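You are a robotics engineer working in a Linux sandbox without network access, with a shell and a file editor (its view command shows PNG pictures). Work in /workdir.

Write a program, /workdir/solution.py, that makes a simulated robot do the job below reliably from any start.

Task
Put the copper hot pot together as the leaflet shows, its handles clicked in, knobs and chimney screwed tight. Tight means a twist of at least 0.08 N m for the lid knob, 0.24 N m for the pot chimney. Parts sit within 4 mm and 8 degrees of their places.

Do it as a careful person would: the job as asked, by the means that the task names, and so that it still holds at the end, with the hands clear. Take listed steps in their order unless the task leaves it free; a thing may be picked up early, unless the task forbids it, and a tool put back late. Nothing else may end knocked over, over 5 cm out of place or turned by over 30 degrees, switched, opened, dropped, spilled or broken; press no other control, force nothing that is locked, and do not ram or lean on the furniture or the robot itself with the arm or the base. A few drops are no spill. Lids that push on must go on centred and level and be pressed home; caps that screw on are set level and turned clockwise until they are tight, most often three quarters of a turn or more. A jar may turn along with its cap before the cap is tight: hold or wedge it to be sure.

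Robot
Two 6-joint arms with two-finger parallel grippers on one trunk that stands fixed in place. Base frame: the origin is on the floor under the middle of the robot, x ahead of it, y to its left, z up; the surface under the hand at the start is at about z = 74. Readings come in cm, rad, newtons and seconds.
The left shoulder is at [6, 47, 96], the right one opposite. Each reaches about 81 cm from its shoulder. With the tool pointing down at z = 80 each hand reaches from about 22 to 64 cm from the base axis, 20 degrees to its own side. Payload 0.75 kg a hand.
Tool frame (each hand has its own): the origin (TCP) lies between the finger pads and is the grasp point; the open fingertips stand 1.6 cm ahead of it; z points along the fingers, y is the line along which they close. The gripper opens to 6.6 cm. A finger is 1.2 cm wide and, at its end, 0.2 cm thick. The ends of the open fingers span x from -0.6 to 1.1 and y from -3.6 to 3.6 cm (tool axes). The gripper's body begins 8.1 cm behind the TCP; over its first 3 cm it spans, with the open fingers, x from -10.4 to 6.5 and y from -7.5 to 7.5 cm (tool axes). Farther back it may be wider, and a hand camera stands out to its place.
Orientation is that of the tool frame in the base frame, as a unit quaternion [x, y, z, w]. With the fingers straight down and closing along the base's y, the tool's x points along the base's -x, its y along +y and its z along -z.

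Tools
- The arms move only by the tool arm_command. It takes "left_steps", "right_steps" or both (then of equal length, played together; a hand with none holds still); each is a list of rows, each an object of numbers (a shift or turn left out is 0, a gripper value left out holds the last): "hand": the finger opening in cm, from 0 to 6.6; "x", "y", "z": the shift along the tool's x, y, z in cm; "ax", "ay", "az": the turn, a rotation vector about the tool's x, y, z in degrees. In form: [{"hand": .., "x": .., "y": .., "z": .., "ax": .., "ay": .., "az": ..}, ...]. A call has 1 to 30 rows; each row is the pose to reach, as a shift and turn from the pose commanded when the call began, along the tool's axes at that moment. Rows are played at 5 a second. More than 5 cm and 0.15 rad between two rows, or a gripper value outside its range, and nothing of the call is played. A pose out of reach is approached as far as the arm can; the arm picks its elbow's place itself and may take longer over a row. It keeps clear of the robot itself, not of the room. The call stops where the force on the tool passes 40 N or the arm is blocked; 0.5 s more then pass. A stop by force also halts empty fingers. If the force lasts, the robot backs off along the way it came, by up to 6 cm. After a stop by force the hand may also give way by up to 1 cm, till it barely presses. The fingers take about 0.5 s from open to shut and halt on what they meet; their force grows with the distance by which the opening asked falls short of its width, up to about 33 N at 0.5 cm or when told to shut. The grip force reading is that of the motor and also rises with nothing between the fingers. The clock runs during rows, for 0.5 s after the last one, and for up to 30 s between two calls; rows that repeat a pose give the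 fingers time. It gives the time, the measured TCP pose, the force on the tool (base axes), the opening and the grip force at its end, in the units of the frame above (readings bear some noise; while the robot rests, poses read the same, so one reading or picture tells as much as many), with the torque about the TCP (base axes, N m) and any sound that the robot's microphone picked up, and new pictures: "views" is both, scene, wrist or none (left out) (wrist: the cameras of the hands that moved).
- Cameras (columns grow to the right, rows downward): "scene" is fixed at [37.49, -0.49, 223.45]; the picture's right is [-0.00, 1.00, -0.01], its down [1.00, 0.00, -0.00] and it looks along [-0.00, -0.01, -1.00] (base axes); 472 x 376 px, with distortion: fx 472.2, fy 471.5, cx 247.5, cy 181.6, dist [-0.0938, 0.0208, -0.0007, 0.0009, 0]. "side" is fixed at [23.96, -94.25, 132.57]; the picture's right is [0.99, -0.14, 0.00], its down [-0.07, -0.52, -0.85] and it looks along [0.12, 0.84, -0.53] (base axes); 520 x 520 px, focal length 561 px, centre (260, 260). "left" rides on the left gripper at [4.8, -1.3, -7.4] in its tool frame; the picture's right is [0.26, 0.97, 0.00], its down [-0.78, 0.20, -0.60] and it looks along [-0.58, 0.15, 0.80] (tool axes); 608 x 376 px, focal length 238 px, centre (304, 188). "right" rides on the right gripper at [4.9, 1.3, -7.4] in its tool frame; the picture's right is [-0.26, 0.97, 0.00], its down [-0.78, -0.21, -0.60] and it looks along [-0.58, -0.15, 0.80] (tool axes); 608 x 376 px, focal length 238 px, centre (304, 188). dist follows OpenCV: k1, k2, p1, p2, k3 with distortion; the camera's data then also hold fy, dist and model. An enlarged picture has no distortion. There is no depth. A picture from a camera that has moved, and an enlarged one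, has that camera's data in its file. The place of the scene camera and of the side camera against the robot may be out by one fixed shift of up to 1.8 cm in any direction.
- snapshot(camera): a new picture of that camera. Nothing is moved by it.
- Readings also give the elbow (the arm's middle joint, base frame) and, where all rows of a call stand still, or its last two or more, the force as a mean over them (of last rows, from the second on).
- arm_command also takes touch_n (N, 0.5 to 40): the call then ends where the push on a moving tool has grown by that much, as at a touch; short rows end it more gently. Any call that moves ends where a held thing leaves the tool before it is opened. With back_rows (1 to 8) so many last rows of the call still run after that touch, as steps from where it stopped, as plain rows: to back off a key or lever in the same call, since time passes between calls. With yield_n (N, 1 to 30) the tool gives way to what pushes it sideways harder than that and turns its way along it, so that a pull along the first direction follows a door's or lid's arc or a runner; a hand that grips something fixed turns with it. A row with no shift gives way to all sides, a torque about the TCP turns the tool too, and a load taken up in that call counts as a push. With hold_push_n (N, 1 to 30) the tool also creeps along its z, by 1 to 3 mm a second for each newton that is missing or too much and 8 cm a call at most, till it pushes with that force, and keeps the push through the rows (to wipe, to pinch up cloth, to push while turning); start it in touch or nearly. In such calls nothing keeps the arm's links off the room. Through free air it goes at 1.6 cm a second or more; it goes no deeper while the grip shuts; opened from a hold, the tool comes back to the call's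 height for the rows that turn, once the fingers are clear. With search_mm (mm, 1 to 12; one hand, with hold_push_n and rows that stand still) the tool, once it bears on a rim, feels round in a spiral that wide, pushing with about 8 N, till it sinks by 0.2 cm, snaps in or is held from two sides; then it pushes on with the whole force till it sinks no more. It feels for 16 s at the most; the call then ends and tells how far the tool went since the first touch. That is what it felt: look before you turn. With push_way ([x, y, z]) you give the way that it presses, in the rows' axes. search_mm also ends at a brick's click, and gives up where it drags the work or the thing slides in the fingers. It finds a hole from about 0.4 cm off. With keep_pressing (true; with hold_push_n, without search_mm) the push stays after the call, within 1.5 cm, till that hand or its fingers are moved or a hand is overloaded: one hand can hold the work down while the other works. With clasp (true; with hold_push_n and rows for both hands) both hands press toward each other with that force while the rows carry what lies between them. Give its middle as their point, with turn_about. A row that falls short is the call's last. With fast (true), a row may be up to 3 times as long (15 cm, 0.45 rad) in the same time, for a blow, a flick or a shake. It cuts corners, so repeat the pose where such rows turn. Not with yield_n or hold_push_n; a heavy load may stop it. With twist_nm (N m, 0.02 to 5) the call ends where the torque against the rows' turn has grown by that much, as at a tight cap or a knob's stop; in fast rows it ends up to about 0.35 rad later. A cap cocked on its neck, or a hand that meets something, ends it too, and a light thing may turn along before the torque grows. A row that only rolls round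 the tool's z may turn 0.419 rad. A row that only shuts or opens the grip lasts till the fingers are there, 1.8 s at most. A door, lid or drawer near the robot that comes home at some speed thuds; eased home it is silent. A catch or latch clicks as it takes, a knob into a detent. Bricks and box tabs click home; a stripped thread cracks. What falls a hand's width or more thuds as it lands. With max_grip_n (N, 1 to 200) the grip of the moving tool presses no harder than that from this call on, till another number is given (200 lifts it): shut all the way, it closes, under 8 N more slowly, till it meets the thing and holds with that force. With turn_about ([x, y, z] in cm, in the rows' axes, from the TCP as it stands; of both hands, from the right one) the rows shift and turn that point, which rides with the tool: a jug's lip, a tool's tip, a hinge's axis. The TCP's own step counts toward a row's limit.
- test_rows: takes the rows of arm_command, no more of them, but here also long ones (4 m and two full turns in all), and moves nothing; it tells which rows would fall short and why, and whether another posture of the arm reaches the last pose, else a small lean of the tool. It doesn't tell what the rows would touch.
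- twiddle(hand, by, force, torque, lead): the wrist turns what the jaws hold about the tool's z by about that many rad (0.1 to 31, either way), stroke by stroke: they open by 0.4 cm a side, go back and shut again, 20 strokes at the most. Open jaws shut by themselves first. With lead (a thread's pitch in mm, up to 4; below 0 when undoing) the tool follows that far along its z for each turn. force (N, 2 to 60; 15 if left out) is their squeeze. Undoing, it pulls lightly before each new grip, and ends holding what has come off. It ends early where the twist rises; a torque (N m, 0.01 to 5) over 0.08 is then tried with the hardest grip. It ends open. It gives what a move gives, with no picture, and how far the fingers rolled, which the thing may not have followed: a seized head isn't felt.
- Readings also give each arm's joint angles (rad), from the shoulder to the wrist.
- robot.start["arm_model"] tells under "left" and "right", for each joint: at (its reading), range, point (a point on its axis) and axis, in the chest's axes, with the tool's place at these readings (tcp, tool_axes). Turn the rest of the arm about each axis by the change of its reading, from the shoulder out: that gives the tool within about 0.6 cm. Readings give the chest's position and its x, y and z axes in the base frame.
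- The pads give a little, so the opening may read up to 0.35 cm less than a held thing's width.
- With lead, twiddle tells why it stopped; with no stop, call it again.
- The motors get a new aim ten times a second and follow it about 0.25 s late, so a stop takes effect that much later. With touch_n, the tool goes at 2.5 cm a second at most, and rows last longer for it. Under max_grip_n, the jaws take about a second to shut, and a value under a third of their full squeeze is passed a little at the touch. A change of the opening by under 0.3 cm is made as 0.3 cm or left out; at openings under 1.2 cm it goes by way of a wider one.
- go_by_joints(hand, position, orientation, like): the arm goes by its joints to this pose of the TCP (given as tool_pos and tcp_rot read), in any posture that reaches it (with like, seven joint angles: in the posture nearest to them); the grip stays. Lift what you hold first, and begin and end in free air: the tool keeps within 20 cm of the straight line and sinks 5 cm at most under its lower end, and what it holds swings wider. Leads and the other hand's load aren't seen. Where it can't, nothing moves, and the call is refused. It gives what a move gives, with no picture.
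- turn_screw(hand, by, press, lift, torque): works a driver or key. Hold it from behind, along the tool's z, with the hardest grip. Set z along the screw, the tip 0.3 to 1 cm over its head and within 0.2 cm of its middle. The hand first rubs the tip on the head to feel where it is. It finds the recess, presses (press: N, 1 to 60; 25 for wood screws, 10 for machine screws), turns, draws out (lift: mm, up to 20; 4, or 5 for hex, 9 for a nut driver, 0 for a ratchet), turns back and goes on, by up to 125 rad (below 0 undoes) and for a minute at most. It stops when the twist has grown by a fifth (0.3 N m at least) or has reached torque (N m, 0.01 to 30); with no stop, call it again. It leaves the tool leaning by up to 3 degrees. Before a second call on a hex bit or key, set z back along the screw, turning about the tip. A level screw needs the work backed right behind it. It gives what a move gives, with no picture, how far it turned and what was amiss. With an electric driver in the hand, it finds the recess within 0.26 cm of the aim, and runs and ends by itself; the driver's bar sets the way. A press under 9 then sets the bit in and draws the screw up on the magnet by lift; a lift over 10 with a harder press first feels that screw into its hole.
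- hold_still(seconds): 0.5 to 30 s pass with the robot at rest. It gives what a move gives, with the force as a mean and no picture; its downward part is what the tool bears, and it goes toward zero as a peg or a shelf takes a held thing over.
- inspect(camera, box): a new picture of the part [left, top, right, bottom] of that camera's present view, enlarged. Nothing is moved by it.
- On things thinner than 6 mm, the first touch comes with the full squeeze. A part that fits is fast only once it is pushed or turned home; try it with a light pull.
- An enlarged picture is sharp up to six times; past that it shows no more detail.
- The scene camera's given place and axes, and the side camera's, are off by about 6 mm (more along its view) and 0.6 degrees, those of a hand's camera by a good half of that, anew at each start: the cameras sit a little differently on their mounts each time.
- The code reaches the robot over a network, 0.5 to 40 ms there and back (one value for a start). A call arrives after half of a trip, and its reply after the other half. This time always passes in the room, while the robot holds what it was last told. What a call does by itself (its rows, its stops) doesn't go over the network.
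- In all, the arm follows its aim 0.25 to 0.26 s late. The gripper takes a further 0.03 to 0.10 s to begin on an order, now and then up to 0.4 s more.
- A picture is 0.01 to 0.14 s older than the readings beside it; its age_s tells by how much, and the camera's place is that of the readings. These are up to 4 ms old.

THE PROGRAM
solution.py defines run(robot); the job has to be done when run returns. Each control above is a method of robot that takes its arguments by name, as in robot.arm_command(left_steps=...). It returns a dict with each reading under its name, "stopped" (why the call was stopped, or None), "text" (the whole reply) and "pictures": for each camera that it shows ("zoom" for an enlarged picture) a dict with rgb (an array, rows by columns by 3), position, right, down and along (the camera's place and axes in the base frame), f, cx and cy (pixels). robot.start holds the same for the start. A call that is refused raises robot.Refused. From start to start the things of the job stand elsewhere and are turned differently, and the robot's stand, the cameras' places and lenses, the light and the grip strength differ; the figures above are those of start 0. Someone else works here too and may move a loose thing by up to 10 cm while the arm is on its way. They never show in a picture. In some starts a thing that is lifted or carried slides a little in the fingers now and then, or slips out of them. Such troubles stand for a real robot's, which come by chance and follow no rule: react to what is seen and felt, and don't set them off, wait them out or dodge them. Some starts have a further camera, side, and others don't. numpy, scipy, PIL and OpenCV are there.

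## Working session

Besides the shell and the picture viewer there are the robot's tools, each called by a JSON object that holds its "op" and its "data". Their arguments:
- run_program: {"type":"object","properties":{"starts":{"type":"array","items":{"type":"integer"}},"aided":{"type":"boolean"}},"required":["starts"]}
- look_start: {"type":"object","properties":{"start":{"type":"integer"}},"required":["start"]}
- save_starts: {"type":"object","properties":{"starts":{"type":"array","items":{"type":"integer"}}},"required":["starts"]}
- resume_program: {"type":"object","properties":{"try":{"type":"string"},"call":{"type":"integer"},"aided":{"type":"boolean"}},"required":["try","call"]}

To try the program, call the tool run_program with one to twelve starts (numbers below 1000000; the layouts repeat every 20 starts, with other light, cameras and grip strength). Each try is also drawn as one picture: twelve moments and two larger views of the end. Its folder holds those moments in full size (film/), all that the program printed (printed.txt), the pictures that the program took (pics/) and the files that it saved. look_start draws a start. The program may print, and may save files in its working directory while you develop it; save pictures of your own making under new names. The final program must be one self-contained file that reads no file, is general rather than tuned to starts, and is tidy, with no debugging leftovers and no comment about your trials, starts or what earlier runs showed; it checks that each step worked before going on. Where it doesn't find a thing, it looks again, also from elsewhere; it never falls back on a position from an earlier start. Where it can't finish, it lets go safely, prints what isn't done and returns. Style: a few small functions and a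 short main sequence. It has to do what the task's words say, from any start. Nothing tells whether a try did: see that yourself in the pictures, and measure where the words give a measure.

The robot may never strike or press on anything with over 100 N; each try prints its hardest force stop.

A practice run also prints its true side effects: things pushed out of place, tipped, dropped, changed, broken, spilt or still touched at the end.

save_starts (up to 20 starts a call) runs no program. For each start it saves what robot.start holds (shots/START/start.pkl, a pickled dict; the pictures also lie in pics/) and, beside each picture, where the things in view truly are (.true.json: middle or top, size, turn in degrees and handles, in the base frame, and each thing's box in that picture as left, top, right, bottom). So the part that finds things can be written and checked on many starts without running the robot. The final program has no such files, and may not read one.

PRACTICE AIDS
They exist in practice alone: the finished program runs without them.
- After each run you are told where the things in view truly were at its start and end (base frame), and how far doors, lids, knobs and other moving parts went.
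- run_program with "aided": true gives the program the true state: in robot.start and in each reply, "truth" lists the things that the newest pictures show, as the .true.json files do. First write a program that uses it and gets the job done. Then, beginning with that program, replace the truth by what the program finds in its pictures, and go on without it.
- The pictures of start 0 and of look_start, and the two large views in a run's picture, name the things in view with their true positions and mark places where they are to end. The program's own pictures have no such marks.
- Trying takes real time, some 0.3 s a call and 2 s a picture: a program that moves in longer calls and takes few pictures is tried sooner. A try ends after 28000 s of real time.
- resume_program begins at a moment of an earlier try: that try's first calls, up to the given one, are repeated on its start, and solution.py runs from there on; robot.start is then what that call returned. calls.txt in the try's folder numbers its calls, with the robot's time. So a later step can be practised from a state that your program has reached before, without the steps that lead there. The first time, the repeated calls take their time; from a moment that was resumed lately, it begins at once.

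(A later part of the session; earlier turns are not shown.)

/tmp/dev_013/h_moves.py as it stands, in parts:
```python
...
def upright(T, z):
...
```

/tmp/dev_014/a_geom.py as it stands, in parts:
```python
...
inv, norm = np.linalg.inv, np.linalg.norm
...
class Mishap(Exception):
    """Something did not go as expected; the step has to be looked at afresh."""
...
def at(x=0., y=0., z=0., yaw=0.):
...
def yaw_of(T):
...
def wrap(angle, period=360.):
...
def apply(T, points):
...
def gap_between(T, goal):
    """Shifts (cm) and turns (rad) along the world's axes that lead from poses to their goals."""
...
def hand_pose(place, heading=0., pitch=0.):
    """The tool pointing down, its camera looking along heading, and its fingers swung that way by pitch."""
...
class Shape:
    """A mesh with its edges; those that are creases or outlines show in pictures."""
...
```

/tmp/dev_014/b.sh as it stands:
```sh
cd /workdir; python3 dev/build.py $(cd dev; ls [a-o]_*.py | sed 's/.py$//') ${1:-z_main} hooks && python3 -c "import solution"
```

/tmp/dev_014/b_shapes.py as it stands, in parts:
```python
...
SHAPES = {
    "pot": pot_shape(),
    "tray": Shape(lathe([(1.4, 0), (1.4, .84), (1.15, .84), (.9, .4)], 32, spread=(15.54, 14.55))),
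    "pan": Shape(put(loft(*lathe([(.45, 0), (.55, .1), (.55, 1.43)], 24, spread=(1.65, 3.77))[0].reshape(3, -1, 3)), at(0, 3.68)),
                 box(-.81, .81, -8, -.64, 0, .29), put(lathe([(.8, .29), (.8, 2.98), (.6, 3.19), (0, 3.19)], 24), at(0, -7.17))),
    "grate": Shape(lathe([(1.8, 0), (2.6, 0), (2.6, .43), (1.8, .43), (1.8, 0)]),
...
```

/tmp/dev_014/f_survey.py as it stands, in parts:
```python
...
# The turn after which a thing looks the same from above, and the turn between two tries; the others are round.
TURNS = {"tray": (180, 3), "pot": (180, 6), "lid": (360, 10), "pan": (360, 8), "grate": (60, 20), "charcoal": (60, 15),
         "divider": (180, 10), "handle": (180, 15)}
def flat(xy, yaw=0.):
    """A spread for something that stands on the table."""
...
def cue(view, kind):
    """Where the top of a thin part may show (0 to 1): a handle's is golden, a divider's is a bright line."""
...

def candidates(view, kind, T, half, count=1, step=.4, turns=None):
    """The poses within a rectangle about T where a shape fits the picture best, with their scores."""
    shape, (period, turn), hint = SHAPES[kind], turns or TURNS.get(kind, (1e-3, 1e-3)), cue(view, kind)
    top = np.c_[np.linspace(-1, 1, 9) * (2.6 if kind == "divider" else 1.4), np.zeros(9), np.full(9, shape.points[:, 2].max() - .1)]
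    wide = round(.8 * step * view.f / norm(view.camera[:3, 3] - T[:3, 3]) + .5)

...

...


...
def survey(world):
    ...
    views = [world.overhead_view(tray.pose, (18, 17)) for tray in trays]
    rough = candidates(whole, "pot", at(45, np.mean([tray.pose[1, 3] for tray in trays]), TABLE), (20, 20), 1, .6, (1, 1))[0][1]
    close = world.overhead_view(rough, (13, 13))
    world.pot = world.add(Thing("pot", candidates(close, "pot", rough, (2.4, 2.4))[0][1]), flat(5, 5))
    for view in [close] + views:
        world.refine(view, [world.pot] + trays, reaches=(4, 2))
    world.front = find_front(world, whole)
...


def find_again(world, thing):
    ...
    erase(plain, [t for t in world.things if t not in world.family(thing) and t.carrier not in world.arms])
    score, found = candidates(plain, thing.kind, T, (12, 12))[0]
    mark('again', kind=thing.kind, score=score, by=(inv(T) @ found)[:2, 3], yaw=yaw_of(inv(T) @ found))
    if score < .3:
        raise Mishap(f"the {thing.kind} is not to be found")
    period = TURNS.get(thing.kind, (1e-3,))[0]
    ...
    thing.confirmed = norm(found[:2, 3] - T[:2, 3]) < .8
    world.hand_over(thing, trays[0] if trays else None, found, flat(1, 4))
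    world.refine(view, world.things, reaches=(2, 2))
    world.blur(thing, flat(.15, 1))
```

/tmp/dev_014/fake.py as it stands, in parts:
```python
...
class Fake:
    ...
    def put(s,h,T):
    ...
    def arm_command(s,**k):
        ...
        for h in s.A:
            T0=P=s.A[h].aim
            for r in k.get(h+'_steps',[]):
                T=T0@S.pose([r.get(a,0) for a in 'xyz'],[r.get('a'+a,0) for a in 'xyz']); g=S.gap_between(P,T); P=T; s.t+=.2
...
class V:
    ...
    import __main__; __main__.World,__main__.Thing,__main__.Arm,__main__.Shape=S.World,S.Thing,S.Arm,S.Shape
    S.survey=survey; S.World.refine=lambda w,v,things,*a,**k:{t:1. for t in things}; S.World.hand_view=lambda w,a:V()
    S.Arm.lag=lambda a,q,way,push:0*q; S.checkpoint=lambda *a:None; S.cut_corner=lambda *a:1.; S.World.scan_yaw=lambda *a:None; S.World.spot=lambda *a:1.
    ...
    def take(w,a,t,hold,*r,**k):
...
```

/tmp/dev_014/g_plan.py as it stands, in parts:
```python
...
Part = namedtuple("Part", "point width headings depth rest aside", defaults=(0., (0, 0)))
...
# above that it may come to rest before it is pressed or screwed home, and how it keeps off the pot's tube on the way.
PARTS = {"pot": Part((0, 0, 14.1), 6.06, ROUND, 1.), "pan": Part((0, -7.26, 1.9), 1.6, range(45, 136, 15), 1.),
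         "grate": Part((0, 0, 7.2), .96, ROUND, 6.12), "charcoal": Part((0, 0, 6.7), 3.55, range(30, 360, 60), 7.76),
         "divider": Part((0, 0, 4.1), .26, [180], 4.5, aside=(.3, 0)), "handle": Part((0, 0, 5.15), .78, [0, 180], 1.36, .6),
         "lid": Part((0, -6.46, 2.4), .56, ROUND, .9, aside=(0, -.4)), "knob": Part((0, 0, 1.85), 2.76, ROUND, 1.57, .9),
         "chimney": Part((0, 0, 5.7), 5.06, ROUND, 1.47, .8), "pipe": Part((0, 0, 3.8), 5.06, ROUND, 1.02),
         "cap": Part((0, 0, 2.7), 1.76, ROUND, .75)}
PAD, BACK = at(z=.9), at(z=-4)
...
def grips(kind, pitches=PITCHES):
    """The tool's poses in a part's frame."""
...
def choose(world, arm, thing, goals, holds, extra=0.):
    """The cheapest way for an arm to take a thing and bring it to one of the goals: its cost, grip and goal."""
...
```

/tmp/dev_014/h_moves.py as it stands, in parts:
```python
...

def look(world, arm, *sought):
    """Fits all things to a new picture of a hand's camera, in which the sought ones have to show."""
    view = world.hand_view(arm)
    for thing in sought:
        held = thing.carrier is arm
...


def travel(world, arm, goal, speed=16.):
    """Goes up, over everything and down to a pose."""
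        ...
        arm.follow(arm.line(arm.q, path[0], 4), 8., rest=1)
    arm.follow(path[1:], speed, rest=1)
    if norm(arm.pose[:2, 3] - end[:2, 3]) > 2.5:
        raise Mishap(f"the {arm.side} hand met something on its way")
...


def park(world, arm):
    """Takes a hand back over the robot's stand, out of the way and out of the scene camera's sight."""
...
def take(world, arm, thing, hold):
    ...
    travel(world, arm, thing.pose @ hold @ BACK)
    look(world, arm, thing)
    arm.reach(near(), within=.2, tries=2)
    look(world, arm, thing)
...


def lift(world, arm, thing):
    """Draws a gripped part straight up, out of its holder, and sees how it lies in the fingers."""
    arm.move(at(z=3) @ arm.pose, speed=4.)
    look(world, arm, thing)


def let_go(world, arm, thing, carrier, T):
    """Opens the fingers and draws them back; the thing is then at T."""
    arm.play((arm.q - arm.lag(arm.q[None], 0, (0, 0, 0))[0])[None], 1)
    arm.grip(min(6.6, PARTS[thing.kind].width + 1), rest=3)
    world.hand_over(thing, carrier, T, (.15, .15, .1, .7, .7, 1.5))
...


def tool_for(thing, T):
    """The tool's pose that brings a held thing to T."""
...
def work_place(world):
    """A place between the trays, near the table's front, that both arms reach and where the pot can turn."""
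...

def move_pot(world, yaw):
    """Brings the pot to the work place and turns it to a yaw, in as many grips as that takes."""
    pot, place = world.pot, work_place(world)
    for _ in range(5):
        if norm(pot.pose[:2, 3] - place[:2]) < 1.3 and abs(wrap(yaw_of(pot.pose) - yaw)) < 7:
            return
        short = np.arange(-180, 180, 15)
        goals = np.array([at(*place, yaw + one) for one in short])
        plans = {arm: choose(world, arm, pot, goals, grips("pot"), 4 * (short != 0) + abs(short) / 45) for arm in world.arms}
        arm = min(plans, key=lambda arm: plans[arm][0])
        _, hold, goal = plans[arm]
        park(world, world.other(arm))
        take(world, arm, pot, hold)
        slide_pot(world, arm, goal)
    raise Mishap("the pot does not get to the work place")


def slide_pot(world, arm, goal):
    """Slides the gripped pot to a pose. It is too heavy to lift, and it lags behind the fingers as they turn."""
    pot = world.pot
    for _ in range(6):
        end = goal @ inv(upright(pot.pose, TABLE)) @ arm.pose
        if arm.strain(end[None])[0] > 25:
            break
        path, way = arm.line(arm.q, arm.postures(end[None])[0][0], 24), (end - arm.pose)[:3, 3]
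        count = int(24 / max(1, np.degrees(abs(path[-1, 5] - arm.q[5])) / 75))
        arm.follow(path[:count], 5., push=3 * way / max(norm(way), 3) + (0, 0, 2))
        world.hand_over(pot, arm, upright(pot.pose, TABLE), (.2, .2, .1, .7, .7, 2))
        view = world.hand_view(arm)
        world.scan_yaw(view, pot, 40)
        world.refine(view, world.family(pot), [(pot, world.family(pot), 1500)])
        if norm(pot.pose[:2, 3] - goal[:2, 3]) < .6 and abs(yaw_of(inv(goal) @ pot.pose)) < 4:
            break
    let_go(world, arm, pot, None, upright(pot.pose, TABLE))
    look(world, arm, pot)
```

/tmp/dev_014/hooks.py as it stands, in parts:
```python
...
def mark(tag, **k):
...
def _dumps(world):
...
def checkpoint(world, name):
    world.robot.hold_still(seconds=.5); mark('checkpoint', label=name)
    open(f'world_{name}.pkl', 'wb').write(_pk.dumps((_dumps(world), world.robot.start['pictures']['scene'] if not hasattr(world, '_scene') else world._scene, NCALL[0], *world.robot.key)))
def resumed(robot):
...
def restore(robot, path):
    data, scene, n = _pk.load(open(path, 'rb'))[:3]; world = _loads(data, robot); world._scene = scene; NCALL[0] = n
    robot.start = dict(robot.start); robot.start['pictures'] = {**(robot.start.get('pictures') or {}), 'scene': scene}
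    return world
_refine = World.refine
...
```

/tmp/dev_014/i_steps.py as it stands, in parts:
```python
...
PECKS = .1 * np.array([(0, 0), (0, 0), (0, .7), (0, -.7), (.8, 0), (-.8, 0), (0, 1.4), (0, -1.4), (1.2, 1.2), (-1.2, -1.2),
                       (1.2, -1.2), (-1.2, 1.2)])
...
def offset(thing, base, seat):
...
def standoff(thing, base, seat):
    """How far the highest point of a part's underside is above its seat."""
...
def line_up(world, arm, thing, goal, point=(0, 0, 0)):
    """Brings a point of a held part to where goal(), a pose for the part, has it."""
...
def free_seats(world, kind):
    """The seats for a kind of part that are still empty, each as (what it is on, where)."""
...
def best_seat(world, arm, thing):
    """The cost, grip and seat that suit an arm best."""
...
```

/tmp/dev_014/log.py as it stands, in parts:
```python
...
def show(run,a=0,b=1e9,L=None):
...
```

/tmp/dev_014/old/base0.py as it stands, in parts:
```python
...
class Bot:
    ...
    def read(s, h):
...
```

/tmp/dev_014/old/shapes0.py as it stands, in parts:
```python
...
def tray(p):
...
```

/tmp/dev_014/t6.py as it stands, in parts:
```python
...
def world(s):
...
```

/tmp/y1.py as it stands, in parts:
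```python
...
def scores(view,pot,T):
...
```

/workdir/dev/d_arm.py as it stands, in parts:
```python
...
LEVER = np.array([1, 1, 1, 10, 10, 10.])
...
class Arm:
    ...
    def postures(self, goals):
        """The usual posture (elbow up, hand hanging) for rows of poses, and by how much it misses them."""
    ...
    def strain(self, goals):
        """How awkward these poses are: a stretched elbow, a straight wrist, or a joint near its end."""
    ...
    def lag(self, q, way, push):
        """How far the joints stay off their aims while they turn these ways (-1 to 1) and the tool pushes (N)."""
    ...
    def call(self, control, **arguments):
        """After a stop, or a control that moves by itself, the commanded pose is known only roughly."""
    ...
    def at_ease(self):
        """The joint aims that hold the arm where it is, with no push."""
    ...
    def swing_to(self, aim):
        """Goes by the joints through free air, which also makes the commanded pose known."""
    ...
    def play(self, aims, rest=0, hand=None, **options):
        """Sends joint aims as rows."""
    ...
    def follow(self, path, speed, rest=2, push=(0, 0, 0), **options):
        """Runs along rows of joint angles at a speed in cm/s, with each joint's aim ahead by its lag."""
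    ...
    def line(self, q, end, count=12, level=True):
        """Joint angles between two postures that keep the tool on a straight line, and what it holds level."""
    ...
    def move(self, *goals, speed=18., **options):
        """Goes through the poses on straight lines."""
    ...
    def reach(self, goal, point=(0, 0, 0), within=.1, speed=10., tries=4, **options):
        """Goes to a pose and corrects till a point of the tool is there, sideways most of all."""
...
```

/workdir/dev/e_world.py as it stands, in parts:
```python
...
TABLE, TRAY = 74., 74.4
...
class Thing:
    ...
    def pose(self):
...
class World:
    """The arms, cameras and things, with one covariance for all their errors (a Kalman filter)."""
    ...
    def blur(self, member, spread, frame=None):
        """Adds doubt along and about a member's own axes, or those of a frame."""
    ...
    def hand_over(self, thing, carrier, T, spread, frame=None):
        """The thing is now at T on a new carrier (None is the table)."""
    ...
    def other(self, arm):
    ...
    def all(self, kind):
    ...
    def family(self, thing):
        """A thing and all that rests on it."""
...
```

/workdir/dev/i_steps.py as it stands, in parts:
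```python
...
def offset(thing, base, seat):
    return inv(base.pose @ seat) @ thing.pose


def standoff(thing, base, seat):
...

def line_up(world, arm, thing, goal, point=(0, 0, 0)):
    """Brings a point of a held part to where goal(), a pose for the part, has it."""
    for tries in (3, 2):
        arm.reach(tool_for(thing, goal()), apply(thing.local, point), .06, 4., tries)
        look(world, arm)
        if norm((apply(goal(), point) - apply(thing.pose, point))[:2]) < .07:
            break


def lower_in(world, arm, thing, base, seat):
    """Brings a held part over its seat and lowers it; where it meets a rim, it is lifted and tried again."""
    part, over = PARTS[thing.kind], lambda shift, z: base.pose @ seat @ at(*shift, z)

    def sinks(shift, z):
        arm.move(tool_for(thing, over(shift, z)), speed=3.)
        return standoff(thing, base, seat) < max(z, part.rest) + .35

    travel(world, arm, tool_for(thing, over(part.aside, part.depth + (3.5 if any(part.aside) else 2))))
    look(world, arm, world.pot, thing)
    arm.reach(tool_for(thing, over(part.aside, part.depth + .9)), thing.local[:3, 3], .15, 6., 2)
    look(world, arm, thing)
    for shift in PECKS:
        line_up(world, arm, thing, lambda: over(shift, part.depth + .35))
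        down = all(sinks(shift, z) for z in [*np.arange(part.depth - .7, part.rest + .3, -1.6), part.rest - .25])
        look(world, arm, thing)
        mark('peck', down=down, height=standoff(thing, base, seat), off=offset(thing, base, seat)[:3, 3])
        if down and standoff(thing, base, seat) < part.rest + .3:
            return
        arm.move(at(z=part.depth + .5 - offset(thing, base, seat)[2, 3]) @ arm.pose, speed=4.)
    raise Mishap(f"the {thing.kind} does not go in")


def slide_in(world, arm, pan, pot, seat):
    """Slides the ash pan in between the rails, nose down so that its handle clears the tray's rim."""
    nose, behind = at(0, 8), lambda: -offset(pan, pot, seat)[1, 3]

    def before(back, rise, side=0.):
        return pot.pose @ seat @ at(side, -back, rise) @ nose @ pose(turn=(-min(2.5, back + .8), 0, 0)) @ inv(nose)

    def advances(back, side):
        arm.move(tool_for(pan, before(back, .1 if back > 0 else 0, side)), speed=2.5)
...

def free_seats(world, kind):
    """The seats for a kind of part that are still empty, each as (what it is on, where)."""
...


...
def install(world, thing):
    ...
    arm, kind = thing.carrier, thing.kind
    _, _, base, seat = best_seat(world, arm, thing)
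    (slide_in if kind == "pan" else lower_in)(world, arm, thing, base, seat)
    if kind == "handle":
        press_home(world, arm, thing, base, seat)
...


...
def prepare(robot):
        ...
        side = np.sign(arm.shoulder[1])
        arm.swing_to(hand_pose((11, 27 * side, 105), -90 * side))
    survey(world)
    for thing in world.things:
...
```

```bash
cd /workdir; python3 - <<'E'
import sys; sys.path.insert(0,'dev')
from sub import *
sub('f_survey.py','''def candidates(view, kind, T, half, count=1, step=.4, turns=None):
    """The poses within a rectangle about T where a shape fits the picture best, with their scores."""
    shape, (period, turn), hint = SHAPES[kind], turns or TURNS.get(kind, (1e-3, 1e-3)), cue(view, kind)
''','''def candidates(view, kind, T, half, count=1, step=.4, shape=None):
    """The poses within a rectangle about T where a shape fits the picture best, with their scores."""
    shape, (period, turn), hint = shape or SHAPES[kind], TURNS.get(kind, (1e-3, 1e-3)), cue(view, kind)
''','"pot": (180, 6), ','',
'''    rough = candidates(whole, "pot", at(45, np.mean([tray.pose[1, 3] for tray in trays]), TABLE), (20, 20), 1, .6, (1, 1))[0][1]
''','''    rough = candidates(whole, "pot", at(45, np.mean([tray.pose[1, 3] for tray in trays]), TABLE), (20, 20), 1, .6)[0][1]
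''','''    for view in [close] + views:
''','''    world.scan_yaw(close, world.pot, 90)
    for view in [close] + views:
''','''    score, found = candidates(plain, thing.kind, T, (12, 12))[0]
''','''    whole = Shape(*[put((t.shape.points, t.shape.faces), inv(thing.pose) @ t.pose) for t in world.family(thing)])
    score, found = candidates(plain, thing.kind, T, (12, 12), shape=whole)[0]
''','''flat(1, 4))
''','''flat(1, 4))
    if thing is world.pot:
        world.scan_yaw(view, thing, 60)
''',"    if score < .3:\n        raise","    if score < .25:\n        raise")
sub('g_plan.py','"pan": Part((0, -7.26, 1.9)','"pan": Part((0, -7.17, 2.05)')
sub('h_moves.py','''def look(world, arm, *sought):
    """Fits all things to a new picture of a hand's camera, in which the sought ones have to show."""
    view = world.hand_view(arm)
''','''def look(world, arm, *sought, about=None):
    """Fits all things to a new picture of a hand's camera, in which the sought ones have to show."""
    view = world.hand_view(arm, about)
''','''    arm.follow(path[1:], speed, rest=1)
''','''    if not arm.in_step:
        arm.swing_to(arm.aim)
    arm.follow(path[1:], speed, rest=1)
''','''    look(world, arm, thing)
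    arm.reach(near(), within=.15''','''    look(world, arm, thing, about=apply(thing.pose, PARTS[thing.kind].point))
    arm.reach(near(), within=.15''','''    arm.move(at(z=3) @ arm.pose, speed=4.)
    look(world, arm, thing)
''','''    arm.move(at(z=3) @ arm.pose, speed=4.)
    look(world, arm, thing, about=focus(thing))
''','''    arm.play((arm.q - arm.lag(arm.q[None], 0, (0, 0, 0))[0])[None], 1)
''','''    arm.play(arm.at_ease()[None], 1)
''','''def travel(world''','''def focus(thing):
    """Where a close look at a part goes; a lid needs the whole picture."""
    return None if thing.kind == "lid" else apply(thing.pose, thing.shape.middle)


def travel(world''')
cut('h_moves.py','def move_pot(',None,'''def move_pot(world, yaw):
    """Brings the pot to the work place and turns it to a yaw, in as many grips as that takes."""
    pot, place = world.pot, work_place(world)
    for _ in range(6):
        if norm(pot.pose[:2, 3] - place[:2]) < 1.5 and abs(wrap(yaw_of(pot.pose) - yaw)) < 7:
            return
        short = np.arange(-180, 180, 15)
        turned = np.array([at(*place, yaw + one) for one in short]), grips("pot", (0, 8, 16)), 4 * (short != 0) + abs(short) / 45
        plain = at(*place, yaw_of(pot.pose))[None], grips("pot"), 10
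        arm, (_, hold, goal) = min([(arm, choose(world, arm, pot, *way)) for arm in world.arms for way in (turned, plain)],
                                   key=lambda one: one[1][0])
        park(world, world.other(arm))
        take(world, arm, pot, hold)
        slide_pot(world, arm, goal)
    raise Mishap("the pot does not get to the work place")


def slide_pot(world, arm, goal):
    """Slides the gripped pot to a pose. It is too heavy to lift, and it lags behind the fingers as they turn."""
    pot = world.pot
    for _ in range(5):
        end = goal @ inv(upright(pot.pose, TABLE)) @ arm.pose
        if arm.strain(end[None])[0] > 25:
            break
        path, way = arm.line(arm.q, arm.postures(end[None])[0][0], 24), (end - arm.pose)[:3, 3]
        count = int(24 / max(1, np.degrees(abs(path[-1, 5] - arm.q[5])) / 75))
        arm.follow(path[:count], 5., push=5 * way / max(norm(way), 3))
        world.hand_over(pot, arm, upright(pot.pose, TABLE), (.3, .3, .1, .7, .7, 2))
        view = world.hand_view(arm)
        world.scan_yaw(view, pot, 45)
        world.refine(view, world.family(pot), [(pot, world.family(pot), 1500)])
        crept = norm(apply(inv(PAD) @ pot.local, PARTS["pot"].point)) > .45
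        if crept or norm(pot.pose[:2, 3] - goal[:2, 3]) < 1 and abs(yaw_of(inv(goal) @ pot.pose)) < 4:
            break
    let_go(world, arm, pot, None, upright(pot.pose, TABLE))
    look(world, arm, pot)
''')
cut('i_steps.py','def line_up(','def free_seats(','''def line_up(world, arm, thing, goal, point=(0, 0, 0)):
    """Brings a point of a held part to where goal(), a pose for the part, has it."""
    for tries in (3, 3, 2):
        if norm(gap_between(thing.pose, goal()) * LEVER) > 3:
            raise Mishap(f"the {thing.kind} is far off its way")
        arm.reach(tool_for(thing, goal()), apply(thing.local, point), .05, 4., tries)
        look(world, arm, about=None if thing.kind == "lid" else apply(thing.pose, point))
        if norm((apply(goal(), point) - apply(thing.pose, point))[:2]) < .07:
            break


def lower_in(world, arm, thing, base, seat):
    """Brings a held part over its seat and lowers it; where it meets a rim, it is lifted and tried again."""
    part, over = PARTS[thing.kind], lambda shift, z: base.pose @ seat @ at(*shift, z)

    def sinks(shift, z):
        arm.move(tool_for(thing, over(shift, z)), speed=3.)
        return standoff(thing, base, seat) < max(z, part.rest) + .35

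    travel(world, arm, tool_for(thing, over(part.aside, part.depth + (3.5 if any(part.aside) else 2))))
    look(world, arm, world.pot, thing)
    arm.reach(tool_for(thing, over(part.aside, part.depth + .9)), thing.local[:3, 3], .15, 6., 2)
    look(world, arm, thing, about=focus(thing))
    for shift in PECKS:
        line_up(world, arm, thing, lambda: over(shift, part.depth + .35))
        down = all(sinks(shift, z) for z in [*np.arange(part.depth - .7, part.rest + .3, -1.6), part.rest - .25])
        look(world, arm, thing, about=focus(thing))
        mark('peck', down=down, height=standoff(thing, base, seat), off=offset(thing, base, seat)[:3, 3])
        if down and standoff(thing, base, seat) < part.rest + .3:
            return
        arm.move(at(z=part.depth + .5 - offset(thing, base, seat)[2, 3]) @ arm.pose, speed=4.)
    raise Mishap(f"the {thing.kind} does not go in")


def slide_in(world, arm, pan, pot, seat):
    """Slides the ash pan in between the rails, nose down so that its handle clears the tray's rim."""
    nose, behind = at(0, 8), lambda: -offset(pan, pot, seat)[1, 3]
    look_at_door = lambda *sought: look(world, arm, *sought, about=apply(pot.pose, (0, -7, 1.5)))

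    def before(back, rise, side=0.):
        return pot.pose @ seat @ at(side, -back, rise) @ nose @ pose(turn=(-min(2.5, back + .8), 0, 0)) @ inv(nose)

    def advances(back, side):
        arm.move(tool_for(pan, before(back, .1 if back > 0 else 0, side)), speed=2.5)
        world.blur(pan, (.03, .01, .03, .1, .5, .5), arm.pose @ PAD)
        world.blur(pot, flat(.05, .4))
        if back > 7:
            look_at_door(pot, pan)
        mark('slid', off=offset(pan, pot, seat)[:3, 3], nose=apply(offset(pan, pot, seat), (0, 8, 0)))
        return behind() < max(back, 0) + .35

    if norm(offset(pan, pot, seat)[:3, 3] * (8, 1, 4)) > 11:
        travel(world, arm, tool_for(pan, before(17, 2.5)))
        look(world, arm, pot, pan)
        arm.reach(tool_for(pan, before(12.6, 1)), within=.15, speed=5., tries=2)
        look_at_door(pot, pan)
    for side in (0, 0, .08, -.08, .16, -.16, .24, -.24):
        arm.move(tool_for(pan, before(10.2, .35, side)), speed=3.)
        look_at_door(pot, pan)
        line_up(world, arm, pan, lambda: before(10, .25, side), nose[:3, 3])
        if all(advances(back, side * back / 9) for back in (8.9, 7.9, 5.5, 3, 1, -.35)):
            return
    raise Mishap("the pan does not go in")


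def press_home(world, arm, handle, pot, seat):
    """Presses a handle down, harder and harder, till it clicks."""
    for force in (6, 12, 18, 24, 30):
        arm.move(tool_for(handle, pot.pose @ seat), speed=2., rest=3, push=(0, 0, -force))
        look(world, arm, handle, about=focus(handle))
        mark('press', force=force, off=offset(handle, pot, seat)[:3, 3], clicked=arm.clicked)
        if arm.clicked:
            return
    raise Mishap("the handle does not click in")


def screw(world, arm, thing):
    torque, force = {"knob": (.13, 15), "chimney": (.35, 25)}[thing.kind]
    for _ in range(1):
        reply = arm.call("twiddle", hand=arm.side, by=12., force=force, torque=torque, lead=1.5)
        look(world, arm, about=focus(thing))


''')
sub('i_steps.py','''    _, _, base, seat = best_seat(world, arm, thing)
    (slide_in''','''    _, _, base, seat = best_seat(world, arm, thing)
    arm.clicked = False
    (slide_in''','''        arm.swing_to(hand_pose((11, 27 * side, 105), -90 * side))
''','''        arm.swing_to(arm.postures(hand_pose((11, 27 * side, 105), -90 * side)[None])[0][0])
''','''base.pose @ seat)
    look(world, arm, thing)
''','''base.pose @ seat)
    look(world, arm, thing, about=focus(thing))
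''')
sub('fake.py',"S.World.hand_view=lambda w,a:V()","S.World.hand_view=lambda w,a,about=None:V()","s.A[h].aim\n","s.T[h]\n","a.aim=T","s.T[h]=T","s.t=0;","s.t=0; s.T={}; s.r['text']='click';")
sub('hooks.py',"    robot.start = dict(robot.start); robot.start['pictures'] = {**(robot.start.get('pictures') or {}), 'scene': scene}\n","","robot.start['pictures']['scene'] if not hasattr(world, '_scene') else world._scene","None","; world._scene = scene","")
s=open('dev/hooks.py').read().replace("_dumps(world), world.None,","_dumps(world), None,"); open('dev/hooks.py','w').write(s)
E
bash dev/b.sh; (python3 dev/fake.py 0 4 16 & python3 dev/fake.py 19 7 12; wait)
```

```text
0 r:pot/8 l:pan/31 r:gra/0 r:cha/0 r:div/0 r:div/0 r:div/0 r:pot/0 r:div/0 l:han/8 r:pot/0 l:han/0 l:lid/24 r:pot/0 l:lid/8 l:kno/0 r:pot/0 l:kno/0 r:chi/0 r:pip/0 r:cap/0 t 626 calls 364 cpu 13
19 l:pot/16 l:pan/24 r:gra/16 r:cha/15 r:div/0 r:div/0 l:pot/16 r:div/0 l:pot/16 r:div/0 l:han/0 l:pot/16 l:han/0 l:lid/8 l:lid/8 l:pot/16 l:kno/0 l:pot/0 l:kno/0 r:chi/0 r:pip/16 r:cap/24 t 649 calls 379 cpu 16
4 r:pot/16 l:pan/0 l:pan/31 r:gra/8 r:cha/0 r:div/0 r:div/0 r:div/0 r:pot/0 r:div/0 l:han/8 r:pot/0 l:han/0 l:lid/16 l:lid/16 r:pot/0 l:kno/0 r:pot/0 l:kno/0 r:chi/0 r:pip/8 r:cap/8 t 662 calls 385 cpu 18
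7 r:pot/16 l:pan/24 r:gra/16 r:cha/15 r:div/0 r:div/0 r:div/0 r:pot/16 r:div/0 l:han/0 r:pot/16 l:han/0 l:lid/16 l:lid/16 r:pot/16 l:kno/0 r:pot/0 l:kno/0 r:chi/0 r:pip/16 r:cap/16 t 642 calls 371 cpu 16
12 r:pot/16 l:pan/31 r:gra/8 r:cha/15 r:div/0 r:div/0 r:div/0 r:pot/8 r:div/0 l:han/0 r:pot/8 l:han/0 l:lid/8 l:lid/8 r:pot/8 l:kno/0 r:pot/0 l:kno/0 r:chi/0 r:pip/15 r:cap/16 t 633 calls 369 cpu 14
16 r:pot/31 r:pot/16 l:pan/15 l:pan/24 r:gra/16 r:cha/15 r:div/0 r:div/0 r:pot/16 r:div/0 r:pot/16 r:div/0 l:han/0 r:pot/16 l:han/8 l:lid/24 r:pot/16 l:lid/8 l:kno/0 r:pot/0 l:kno/0 r:chi/0 r:pip/24 r:cap/24 t 695 calls 403 cpu 18
```

{"op": "run_program", "data": {"starts": [12,1,4,19], "aided": true}}

```text
start 12: the program ran to its end; ended at 336 s after 256 calls; force stops 0; side effects: hotpot divider0 is still touched; picture: runs/016_start12/film.png
truly, at the start (base frame, cm): copper hot pot middle [44.5, -3.0, 81.2], turned -90.0 degrees; ash pan middle [27.5, 21.5, 76.0], turned 180.0 degrees; fire grate middle [33.8, -23.0, 78.5], turned -102.0 degrees; charcoal stick middle [32.0, -31.8, 78.1], turned -102.0 degrees; broth divider middle [27.5, -43.3, 76.9], turned -102.0 degrees; broth divider middle [31.4, -44.1, 76.9], turned -102.0 degrees; broth divider middle [35.4, -44.9, 76.9], turned -102.0 degrees; broth divider middle [39.3, -45.7, 76.9], turned -102.0 degrees; half lid middle [37.5, 22.5, 75.9], turned -90.0 degrees; half lid middle [50.3, 22.5, 75.9], turned -90.0 degrees; draught pipe middle [54.6, -28.3, 76.9], turned -102.0 degrees; damper cap middle [49.7, -37.5, 76.1], turned -102.0 degrees; loop handle middle [42.0, 39.5, 77.3], turned -90.0 degrees; loop handle middle [51.0, 39.5, 77.3], turned -90.0 degrees; lid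 knob middle [27.0, 39.5, 75.7], turned -90.0 degrees; lid knob middle [33.0, 39.5, 75.7], turned -90.0 degrees
truly, at the end (base frame, cm): copper hot pot middle [30.2, -3.6, 81.2], turned -175.0 degrees; ash pan middle [29.8, 0.8, 76.2], turned -175.0 degrees; fire grate middle [30.3, -3.6, 86.6], turned -100.0 degrees; charcoal stick middle [30.3, -3.7, 86.7], turned -100.0 degrees; broth divider middle [34.0, -7.9, 92.3], turned -38.0 degrees; broth divider middle [31.4, -44.1, 76.9], turned -102.0 degrees; broth divider middle [35.4, -44.9, 76.9], turned -102.0 degrees; broth divider middle [39.3, -45.7, 76.9], turned -102.0 degrees; half lid middle [37.5, 22.5, 75.9], turned -90.0 degrees; half lid middle [50.3, 22.5, 75.9], turned -90.0 degrees; draught pipe middle [54.6, -28.3, 76.9], turned -102.0 degrees; damper cap middle [49.7, -37.5, 76.1], turned -102.0 degrees; loop handle middle [42.0, 39.5, 77.3], turned -90.0 degrees; loop handle middle [51.0, 39.5, 77.3], turned -90.0 degrees; lid knob middle [27.0, 39.5, 75.7], turned -90.0 degrees; lid knob middle [33.0, 39.5, 75.7], turned -90.0 degrees
trouble: the divider is far off its way
trouble: the divider is far off its way
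Traceback (most recent call last):
  File "solution.py", line 1493, in run
    _run(Spy(robot))
    ~~~~^^^^^^^^^^^^
  File "solution.py", line 1412, in run
    persist(world, install, min((t for t in world.all(kind) if not t.placed), key=lambda t: t.pose[0, 3]))
    ~~~~~~~^^^^^^^^^^^^^^^^^^^^^^^^^^^^^^^^^^^^^^^^^^^^^^^^^^^^^^^^^^^^^^^^^^^^^^^^^^^^^^^^^^^^^^^^^^^^^^^
  File "solution.py", line 1387, in persist
    raise Mishap("it was tried several times")
<run_path>.Mishap: it was tried several times

start 1: the program ran to its end; ended at 83 s after 40 calls; force stops 0; side effects: none; picture: runs/016_start1/film.png
truly, at the start (base frame, cm): copper hot pot middle [49.5, -8.0, 81.2], turned -90.0 degrees; ash pan middle [32.9, 17.7, 76.0], turned 178.0 degrees; fire grate middle [39.9, -28.4, 78.5], turned -105.0 degrees; charcoal stick middle [37.6, -37.1, 78.1], turned -105.0 degrees; broth divider middle [32.5, -48.3, 76.9], turned -105.0 degrees; broth divider middle [36.4, -49.3, 76.9], turned -105.0 degrees; broth divider middle [40.3, -50.4, 76.9], turned -105.0 degrees; broth divider middle [44.1, -51.4, 76.9], turned -105.0 degrees; half lid middle [42.9, 18.2, 75.9], turned -92.0 degrees; half lid middle [55.7, 17.7, 75.9], turned -92.0 degrees; draught pipe middle [60.4, -34.9, 76.9], turned -105.0 degrees; damper cap middle [54.9, -43.8, 76.1], turned -105.0 degrees; loop handle middle [48.2, 35.0, 77.3], turned -92.0 degrees; loop handle middle [57.2, 34.6, 77.3], turned -92.0 degrees; lid knob middle [33.2, 35.7, 75.7], turned -92.0 degrees; lid knob middle [39.2, 35.4, 75.7], turned -92.0 degrees
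truly, at the end (base frame, cm): copper hot pot middle [41.7, -11.2, 81.2], turned -170.0 degrees; ash pan middle [32.9, 17.7, 76.0], turned 178.0 degrees; fire grate middle [39.9, -28.4, 78.5], turned -105.0 degrees; charcoal stick middle [37.6, -37.1, 78.1], turned -105.0 degrees; broth divider middle [32.5, -48.3, 76.9], turned -105.0 degrees; broth divider middle [36.4, -49.3, 76.9], turned -105.0 degrees; broth divider middle [40.3, -50.4, 76.9], turned -105.0 degrees; broth divider middle [44.1, -51.4, 76.9], turned -105.0 degrees; half lid middle [42.9, 18.2, 75.9], turned -92.0 degrees; half lid middle [55.7, 17.7, 75.9], turned -92.0 degrees; draught pipe middle [60.4, -34.9, 76.9], turned -105.0 degrees; damper cap middle [54.9, -43.8, 76.1], turned -105.0 degrees; loop handle middle [48.2, 35.0, 77.3], turned -92.0 degrees; loop handle middle [57.2, 34.6, 77.3], turned -92.0 degrees; lid knob middle [33.2, 35.7, 75.7], turned -92.0 degrees; lid knob middle [39.2, 35.4, 75.7], turned -92.0 degrees
trouble: the pot is not where it should be
trouble: the pot is not where it should be
Traceback (most recent call last):
  File "solution.py", line 1493, in run
    _run(Spy(robot))
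    ~~~~^^^^^^^^^^^^
  File "solution.py", line 1412, in run
    persist(world, install, min((t for t in world.all(kind) if not t.placed), key=lambda t: t.pose[0, 3]))
    ~~~~~~~^^^^^^^^^^^^^^^^^^^^^^^^^^^^^^^^^^^^^^^^^^^^^^^^^^^^^^^^^^^^^^^^^^^^^^^^^^^^^^^^^^^^^^^^^^^^^^^
  File "solution.py", line 1387, in persist
    raise Mishap("it was tried several times")
<run_path>.Mishap: it was tried several times

start 4: the program ran to its end; ended at 527 s after 394 calls; force stops 1, the hardest at 40 N; side effects: hotpot handle0 is still touched; picture: runs/016_start4/film.png
truly, at the start (base frame, cm): copper hot pot middle [44.5, -3.0, 81.2], turned -90.0 degrees; ash pan middle [27.1, 22.7, 76.0], turned -13.0 degrees; fire grate middle [34.3, -26.3, 78.5], turned -94.0 degrees; charcoal stick middle [33.7, -35.3, 78.1], turned -94.0 degrees; broth divider middle [30.9, -47.2, 76.9], turned -94.0 degrees; broth divider middle [34.8, -47.5, 76.9], turned -94.0 degrees; broth divider middle [38.8, -47.8, 76.9], turned -94.0 degrees; broth divider middle [42.8, -48.0, 76.9], turned -94.0 degrees; half lid middle [37.1, 23.5, 75.9], turned -92.0 degrees; half lid middle [49.9, 23.0, 75.9], turned -92.0 degrees; draught pipe middle [55.6, -28.7, 76.9], turned -94.0 degrees; damper cap middle [52.0, -38.5, 76.1], turned -94.0 degrees; loop handle middle [42.4, 40.3, 77.3], turned -92.0 degrees; loop handle middle [51.4, 40.0, 77.3], turned -92.0 degrees; lid knob middle [27.4, 41.0, 75.7], turned -92.0 degrees; lid knob middle [33.4, 40.7, 75.7], turned -92.0 degrees
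truly, at the end (base frame, cm): copper hot pot middle [31.6, -2.8, 81.9], turned 61.0 degrees; ash pan middle [35.8, -4.7, 77.0], turned 61.0 degrees; fire grate middle [31.3, -3.2, 87.3], turned 136.0 degrees; charcoal stick middle [31.3, -3.2, 87.4], turned 136.0 degrees; broth divider middle [29.7, 3.4, 83.6], turned 106.0 degrees; broth divider middle [25.2, -4.7, 82.7], turned -164.0 degrees; broth divider middle [38.0, -1.1, 83.8], turned 16.0 degrees; broth divider middle [33.4, -9.3, 82.9], turned -74.0 degrees; half lid middle [37.1, 23.5, 75.9], turned -92.0 degrees; half lid middle [49.9, 23.0, 75.9], turned -92.0 degrees; draught pipe middle [55.6, -28.7, 76.9], turned -94.0 degrees; damper cap middle [52.0, -38.5, 76.1], turned -94.0 degrees; loop handle middle [36.8, 6.8, 88.2], turned -119.0 degrees; loop handle middle [51.4, 40.0, 77.3], turned -92.0 degrees; lid knob middle [27.4, 41.0, 75.7], turned -92.0 degrees; lid knob middle [33.4, 40.7, 75.7], turned -92.0 degrees
trouble: the handle does not click in
trouble: the left arm stopped: stopped in row 3 (left hand): the force on the tool passed its limit at 40 N (the readings are from after the stop); the commanded pose is now the measured one
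Traceback (most recent call last):
  File "solution.py", line 1493, in run
    _run(Spy(robot))
    ~~~~^^^^^^^^^^^^
  File "solution.py", line 1412, in run
    persist(world, install, min((t for t in world.all(kind) if not t.placed), key=lambda t: t.pose[0, 3]))
    ~~~~~~~^^^^^^^^^^^^^^^^^^^^^^^^^^^^^^^^^^^^^^^^^^^^^^^^^^^^^^^^^^^^^^^^^^^^^^^^^^^^^^^^^^^^^^^^^^^^^^^
  File "solution.py", line 1387, in persist
    raise Mishap("it was tried several times")
<run_path>.Mishap: it was tried several times

start 19: the program ran to its end; ended at 555 s after 416 calls; force stops 1, the hardest at 40 N; side effects: hotpot handle0 is still touched; picture: runs/016_start19/film.png
truly, at the start (base frame, cm): copper hot pot middle [44.4, 1.4, 81.2], turned -3.0 degrees; ash pan middle [31.5, 26.0, 76.0], turned -178.0 degrees; fire grate middle [33.5, -20.1, 78.5], turned -91.0 degrees; charcoal stick middle [33.4, -29.1, 78.1], turned -91.0 degrees; broth divider middle [31.2, -41.2, 76.9], turned -91.0 degrees; broth divider middle [35.2, -41.2, 76.9], turned -91.0 degrees; broth divider middle [39.2, -41.3, 76.9], turned -91.0 degrees; broth divider middle [43.2, -41.4, 76.9], turned -91.0 degrees; half lid middle [41.4, 27.3, 75.9], turned -88.0 degrees; half lid middle [54.2, 27.7, 75.9], turned -88.0 degrees; draught pipe middle [55.0, -21.4, 76.9], turned -91.0 degrees; damper cap middle [51.9, -31.4, 76.1], turned -91.0 degrees; loop handle middle [45.4, 44.4, 77.3], turned -88.0 degrees; loop handle middle [54.4, 44.8, 77.3], turned -88.0 degrees; lid knob middle [30.4, 43.9, 75.7], turned -88.0 degrees; lid knob middle [36.4, 44.1, 75.7], turned -88.0 degrees
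truly, at the end (base frame, cm): copper hot pot middle [34.7, 1.7, 82.1], turned 65.0 degrees; ash pan middle [39.2, 0.2, 77.2], turned 66.0 degrees; fire grate middle [34.3, 1.1, 87.4], turned 142.0 degrees; charcoal stick middle [34.2, 1.1, 87.5], turned 127.0 degrees; broth divider middle [32.3, 7.7, 83.8], turned 111.0 degrees; broth divider middle [28.4, -0.8, 82.7], turned -160.0 degrees; broth divider middle [40.8, 3.8, 84.0], turned 20.0 degrees; broth divider middle [37.0, -4.8, 83.0], turned -69.0 degrees; half lid middle [41.4, 27.3, 75.9], turned -88.0 degrees; half lid middle [54.2, 27.7, 75.9], turned -88.0 degrees; draught pipe middle [55.0, -21.4, 76.9], turned -91.0 degrees; damper cap middle [51.9, -31.4, 76.1], turned -91.0 degrees; loop handle middle [39.1, 11.5, 88.6], turned -115.0 degrees; loop handle middle [54.4, 44.8, 77.3], turned -88.0 degrees; lid knob middle [30.4, 43.9, 75.7], turned -88.0 degrees; lid knob middle [36.4, 44.1, 75.7], turned -88.0 degrees
trouble: the handle does not click in
trouble: the left arm stopped: stopped in row 3 (left hand): the force on the tool passed its limit at 40 N (the readings are from after the stop); the commanded pose is now the measured one
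Traceback (most recent call last):
  File "solution.py", line 1493, in run
    _run(Spy(robot))
    ~~~~^^^^^^^^^^^^
  File "solution.py", line 1412, in run
    persist(world, install, min((t for t in world.all(kind) if not t.placed), key=lambda t: t.pose[0, 3]))
    ~~~~~~~^^^^^^^^^^^^^^^^^^^^^^^^^^^^^^^^^^^^^^^^^^^^^^^^^^^^^^^^^^^^^^^^^^^^^^^^^^^^^^^^^^^^^^^^^^^^^^^
  File "solution.py", line 1387, in persist
    raise Mishap("it was tried several times")
<run_path>.Mishap: it was tried several times
```

```bash
cd /workdir; python3 dev/log.py 016_start1 20 40 | cut -c1-300; echo; python3 dev/log.py 016_start12 | grep -n "checkpoint\|slid\|peck\|MISH" | cut -c1-100,170-420 | head -40
```

```text
20 PIC <pot 0.69> 1.3mm 0.3d | pot 0.67 d1.6 e(0 2 -0) tilt 0.0/0 yaw 0 
21 take/reach t54 r F -13 -13 -0 Tz -0.02 gap 6.61/0  z 91.11 miss 0.7 -3.4 -2.5 
22 take/reach t55 r F -14 -15 -2 Tz -0.04 gap 6.61/0  z 91.21 miss 0.5 -2.1 -1.5 23 PIC <pot 0.59> 0.2mm 0.1d | pot 0.58 d0.4 e(0 2 -0) tilt 0.0/0 yaw 0 
24 take/reach t57 r F -3 -4 -7 Tz 0.00 gap 6.61/0  z 91.62 miss 1.0 -0.0 2.7 
25 take/reach t59 r F -6 -6 2 Tz 0.00 gap 6.61/0  z 89.07 miss 0.1 0.3 0.2 
26 take/grip t60 r F -7 -6 4 Tz -0.07 gap 5.98/33  
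27 move_pot/slide_pot t64 r F 17 6 -1 Tz 0.06 gap 5.98/33  z 89.20 miss -5.2 1.7 1.5 28 PIC [yaw by 1.00 scores -0.05 0.26 0.04] 0.1mm 0.1d | pot* 0.57 d1.7 e(1 1 3) tilt 1.2/2 yaw 1 
29 move_pot/slide_pot t67 r F 0 -20 9 Tz 0.27 gap 5.98/33  z 90.36 miss -9.2 4.2 11.4 30 PIC [yaw by -9.00 scores 0.07 0.11 0.05] 0.0mm 0.0d | pot* 0.15 d2.7 e(-10 11 25) tilt 0.4/19 yaw -9 
31 slide_pot/let_go t68 r F 5 3 -4 Tz 0.08 gap 5.98/33  
32 let_go/grip t70 r F 4 9 -0 Tz 0.00 gap 6.61/0  
33 slide_pot/let_go t72 r F -0 -3 -8 Tz 0.11 gap 6.61/0  z 94.25 miss -0.2 0.7 1.3 
34 let_go/grip t73 r F 0 -2 -8 Tz 0.07 gap 6.61/0  35 PIC <pot 0.17> [MISHAP what the pot is not where it should be] 
36 park/travel t78 r F 3 11 4 Tz -0.01 gap 6.61/0  z 105.25 miss -0.0 1.2 2.5 37 PIC [again pot score 0.64 by -2.86 3.00 yaw 179.89] [yaw by 8.00 scores -0.15 -0.24 0.24 -0.06 -0.28] 38 PIC [again pan score 0.83 by 0.06 -0.06 yaw 0.27] 
39 take/travel t83 r F -12 -13 -2 Tz 0.02 gap 6.61/0  z 92.98 miss 1.4 0.1 -0.1 40 PIC <pot 0.07> [MISHAP what the pot is not where it should be] 

10:18 checkpoint t50 r F -2 -4 2 Tz -0.02 gap 6.59/0  [checkpoint label 0] 
18:28 move_pot/slide_pot t65 r F -0 -21 4 Tz 0.13 gap 6.18/21  z 89.27 miss -9.6 2.1 1.7 29 PIC [yaw) tilt 0.7/1 yaw -0 
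19:30 move_pot/slide_pot t68 r F -2 -23 2 Tz 0.13 gap 6.18/20  z 89.46 miss -11.5 2.4 2.1 31 PIC [ya4) tilt 0.9/3 yaw 1 
20:32 move_pot/slide_pot t70 r F -16 -19 4 Tz 0.13 gap 6.18/21  z 89.51 miss -3.4 -1.5 0.5 33 PIC [y1 3) tilt 0.6/3 yaw 1 
21:34 slide_pot/let_go t72 r F -3 -2 -4 Tz 0.07 gap 6.18/20  
23:36 slide_pot/let_go t75 r F -0 -1 -7 Tz 0.07 gap 6.59/0  z 93.19 miss -1.2 1.0 -0.0 
35:52 slide_in/travel t99 l F -7 4 4 Tz -0.11 gap 1.49/21  z 80.99 miss -1.6 0.2 -1.5 53 PIC <pot 0.| pan* 0.48 d0.1 e(8 3 3) tilt 2.7/3 yaw -0 
36:54 slide_in/reach t102 l F -6 5 4 Tz -0.22 gap 1.49/21  z 79.24 miss -0.8 0.7 -0.7 55 PIC <pot 0.| pan* 0.84 d0.1 e(8 3 4) tilt 2.7/3 yaw -0 
37:56 install/slide_in t104 l F -5 6 5 Tz -0.17 gap 1.49/21  z 78.59 miss 0.7 1.2 -0.7 57 PIC <pot 0 | pan* 0.81 d0.1 e(8 4 3) tilt 2.4/2 yaw -0 
45:68 <genexpr>/advances t115 l F -6 16 8 Tz 0.05 gap 1.49/21  z 78.36 miss 1.8 6.6 -1.2 69 PIC <pot 0 | pan* 0.56 d3.2 e(8 2 0) tilt 1.2/1 yaw -0 [slid off 0.00 -9.53 0.48 nose 0.20 -1.53 0.31] 
46:70 install/slide_in t117 l F 7 -6 -9 Tz 0.16 gap 1.49/21  z 78.56 miss -2.1 -0.2 -1.7 71 PIC <pot -1 | pan* 0.32 d0.1 e(8 2 2) tilt 2.8/2 yaw -0 
54:82 <genexpr>/advances t128 l F -10 17 6 Tz 0.21 gap 1.49/21  z 78.37 miss 1.0 5.8 -1.3 83 PIC <pow 0 | pan* 0.58 d2.0 e(8 2 1) tilt 2.1/1 yaw -0 [slid off -0.06 -9.50 0.43 nose -0.09 -1.51 0.14] 
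55:84 install/slide_in t130 l F 7 -5 -8 Tz -0.03 gap 1.49/21  z 78.53 miss -0.6 2.1 -1.6 85 PIC <pot 0 | pan* 0.53 d0.2 e(7 2 1) tilt 2.5/1 yaw -1 
64:97 <genexpr>/advances t142 l F -6 15 10 Tz 0.00 gap 1.49/21  z 78.32 miss 0.8 4.7 -1.1 98 PIC <pow 0 | pan* 0.50 d1.7 e(6 0 -1) tilt 2.4/1 yaw -1 [slid off 0.02 -9.40 0.39 nose -0.06 -1.40 0.07] 
65:99 install/slide_in t144 l F 6 -7 -8 Tz 0.09 gap 1.49/21  z 78.38 miss -0.7 1.2 -2.7 100 PIC <pot 0 | pan* 0.48 d0.1 e(6 1 -0) tilt 2.8/1 yaw -1 
74:112 <genexpr>/advances t156 l F -10 16 9 Tz 0.17 gap 1.49/21  z 78.31 miss -1.4 3.8 -0.7 113 PIC  yaw -0 | pan* 0.50 d0.9 e(7 1 -1) tilt 2.8/1 yaw -1 [slid off 0.10 -9.38 0.38 nose 0.04 -1.39 0.01] 
75:114 install/slide_in t158 l F 7 -7 -7 Tz -0.11 gap 1.49/21  z 78.37 miss -1.5 1.4 -2.4 115 PIC <paw -0 | pan* 0.46 d0.1 e(6 2 -0) tilt 2.7/1 yaw -1 
82:125 <genexpr>/advances t167 l F -5 7 3 Tz 0.08 gap 1.49/21  z 78.30 miss -0.1 1.3 -0.5 126 PIC <paw -0 | pan* 0.51 d0.1 e(7 1 -0) tilt 2.5/1 yaw -1 [slid off 0.24 -9.11 0.40 nose 0.23 -1.12 0.05] 
83:127 <genexpr>/advances t169 l F -7 8 5 Tz 0.11 gap 1.49/21  z 78.24 miss 1.2 1.2 -1.1 128 PIC <pow -0 | pan* 0.54 d0.2 e(7 1 -1) tilt 2.2/0 yaw -1 [slid off 0.11 -8.07 0.39 nose 0.11 -0.07 0.08] 
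84:129 <genexpr>/advances t172 l F -5 8 4 Tz 0.10 gap 1.49/21  z 78.24 miss -0.3 -0.4 -1.1 [slid off
85:130 <genexpr>/advances t174 l F -6 8 3 Tz 0.14 gap 1.49/22  z 78.25 miss -0.2 0.1 -1.0 [slid off 
86:131 <genexpr>/advances t176 l F -6 8 2 Tz 0.09 gap 1.49/21  z 78.05 miss 0.5 0.6 -1.2 [slid off -
87:132 <genexpr>/advances t178 l F -8 15 7 Tz 0.12 gap 1.49/21  z 77.67 miss 0.7 1.1 -0.3 [slid off 
92:138 checkpoint t185 r F -0 -1 -0 Tz -0.01 gap 6.59/0  [checkpoint label 1] [plan grate cost 0.14]
120:174 <genexpr>/sinks t231 r F 0 2 11 Tz 0.02 gap 0.92/22  z 90.57 miss 0.3 0.2 3.6 175 PIC <gra 0.51 d0.0 e(7 1 -1) tilt 0.3/0 [peck down True height 0.11 off 0.10 -0.00 0.11] 
125:181 checkpoint t239 r F 2 4 -3 Tz -0.03 gap 6.59/0  [checkpoint label 2] [plan charcoal cost 1.8
146:209 <genexpr>/sinks t274 r F 3 6 16 Tz -0.01 gap 3.48/21  z 90.45 miss 0.3 -0.3 4.1 210 PIC <cha 0.64 d0.0 e(8 1 -1) tilt 0.2/0 | grat 0.37 d0.4 e(7 1 -1) tilt 0.4/0 [peck down True height 0.19 off 0.10 -0.11 0.18] 
151:216 checkpoint t281 r F 1 3 -5 Tz 0.01 gap 6.59/0  [checkpoint label 3] 
171:245 <genexpr>/sinks t318 r F -4 -5 9 Tz 0.07 gap 0.16/21  z 84.73 miss -0.5 -0.2 2.1 246 PIC [sp6.20 -9.44] 0.6mm 0.1d | pot 0.72 d0.7 e(7 1 -0) tilt 0.2/0 yaw -0 | divi* 0.18 d1.1 e(-25 -37 -3) tilt 56.4/0 yaw -10 [peck down True height 0.37 off 5.10 0.06 -0.22] 
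172:247 install/lower_in t321 r F -0 -0 -8 Tz -0.02 gap 0.16/21  z 89.87 miss -0.2 0.6 -0.6 [MISHAP 
178:255 lower_in/reach t336 r F 8 12 -0 Tz -0.02 gap 0.16/21  z 94.51 miss 1.3 0.6 -0.5 256 PIC [spo6.03 8.70] 0.3mm 0.1d | pot 0.68 d0.6 e(8 1 -0) tilt 0.1/0 yaw 0 | divi* 0.72 d2.1 e(-31 49 -59) tilt 57.2/2 yaw 7 [MISHAP what the divider is far off its way] 
```

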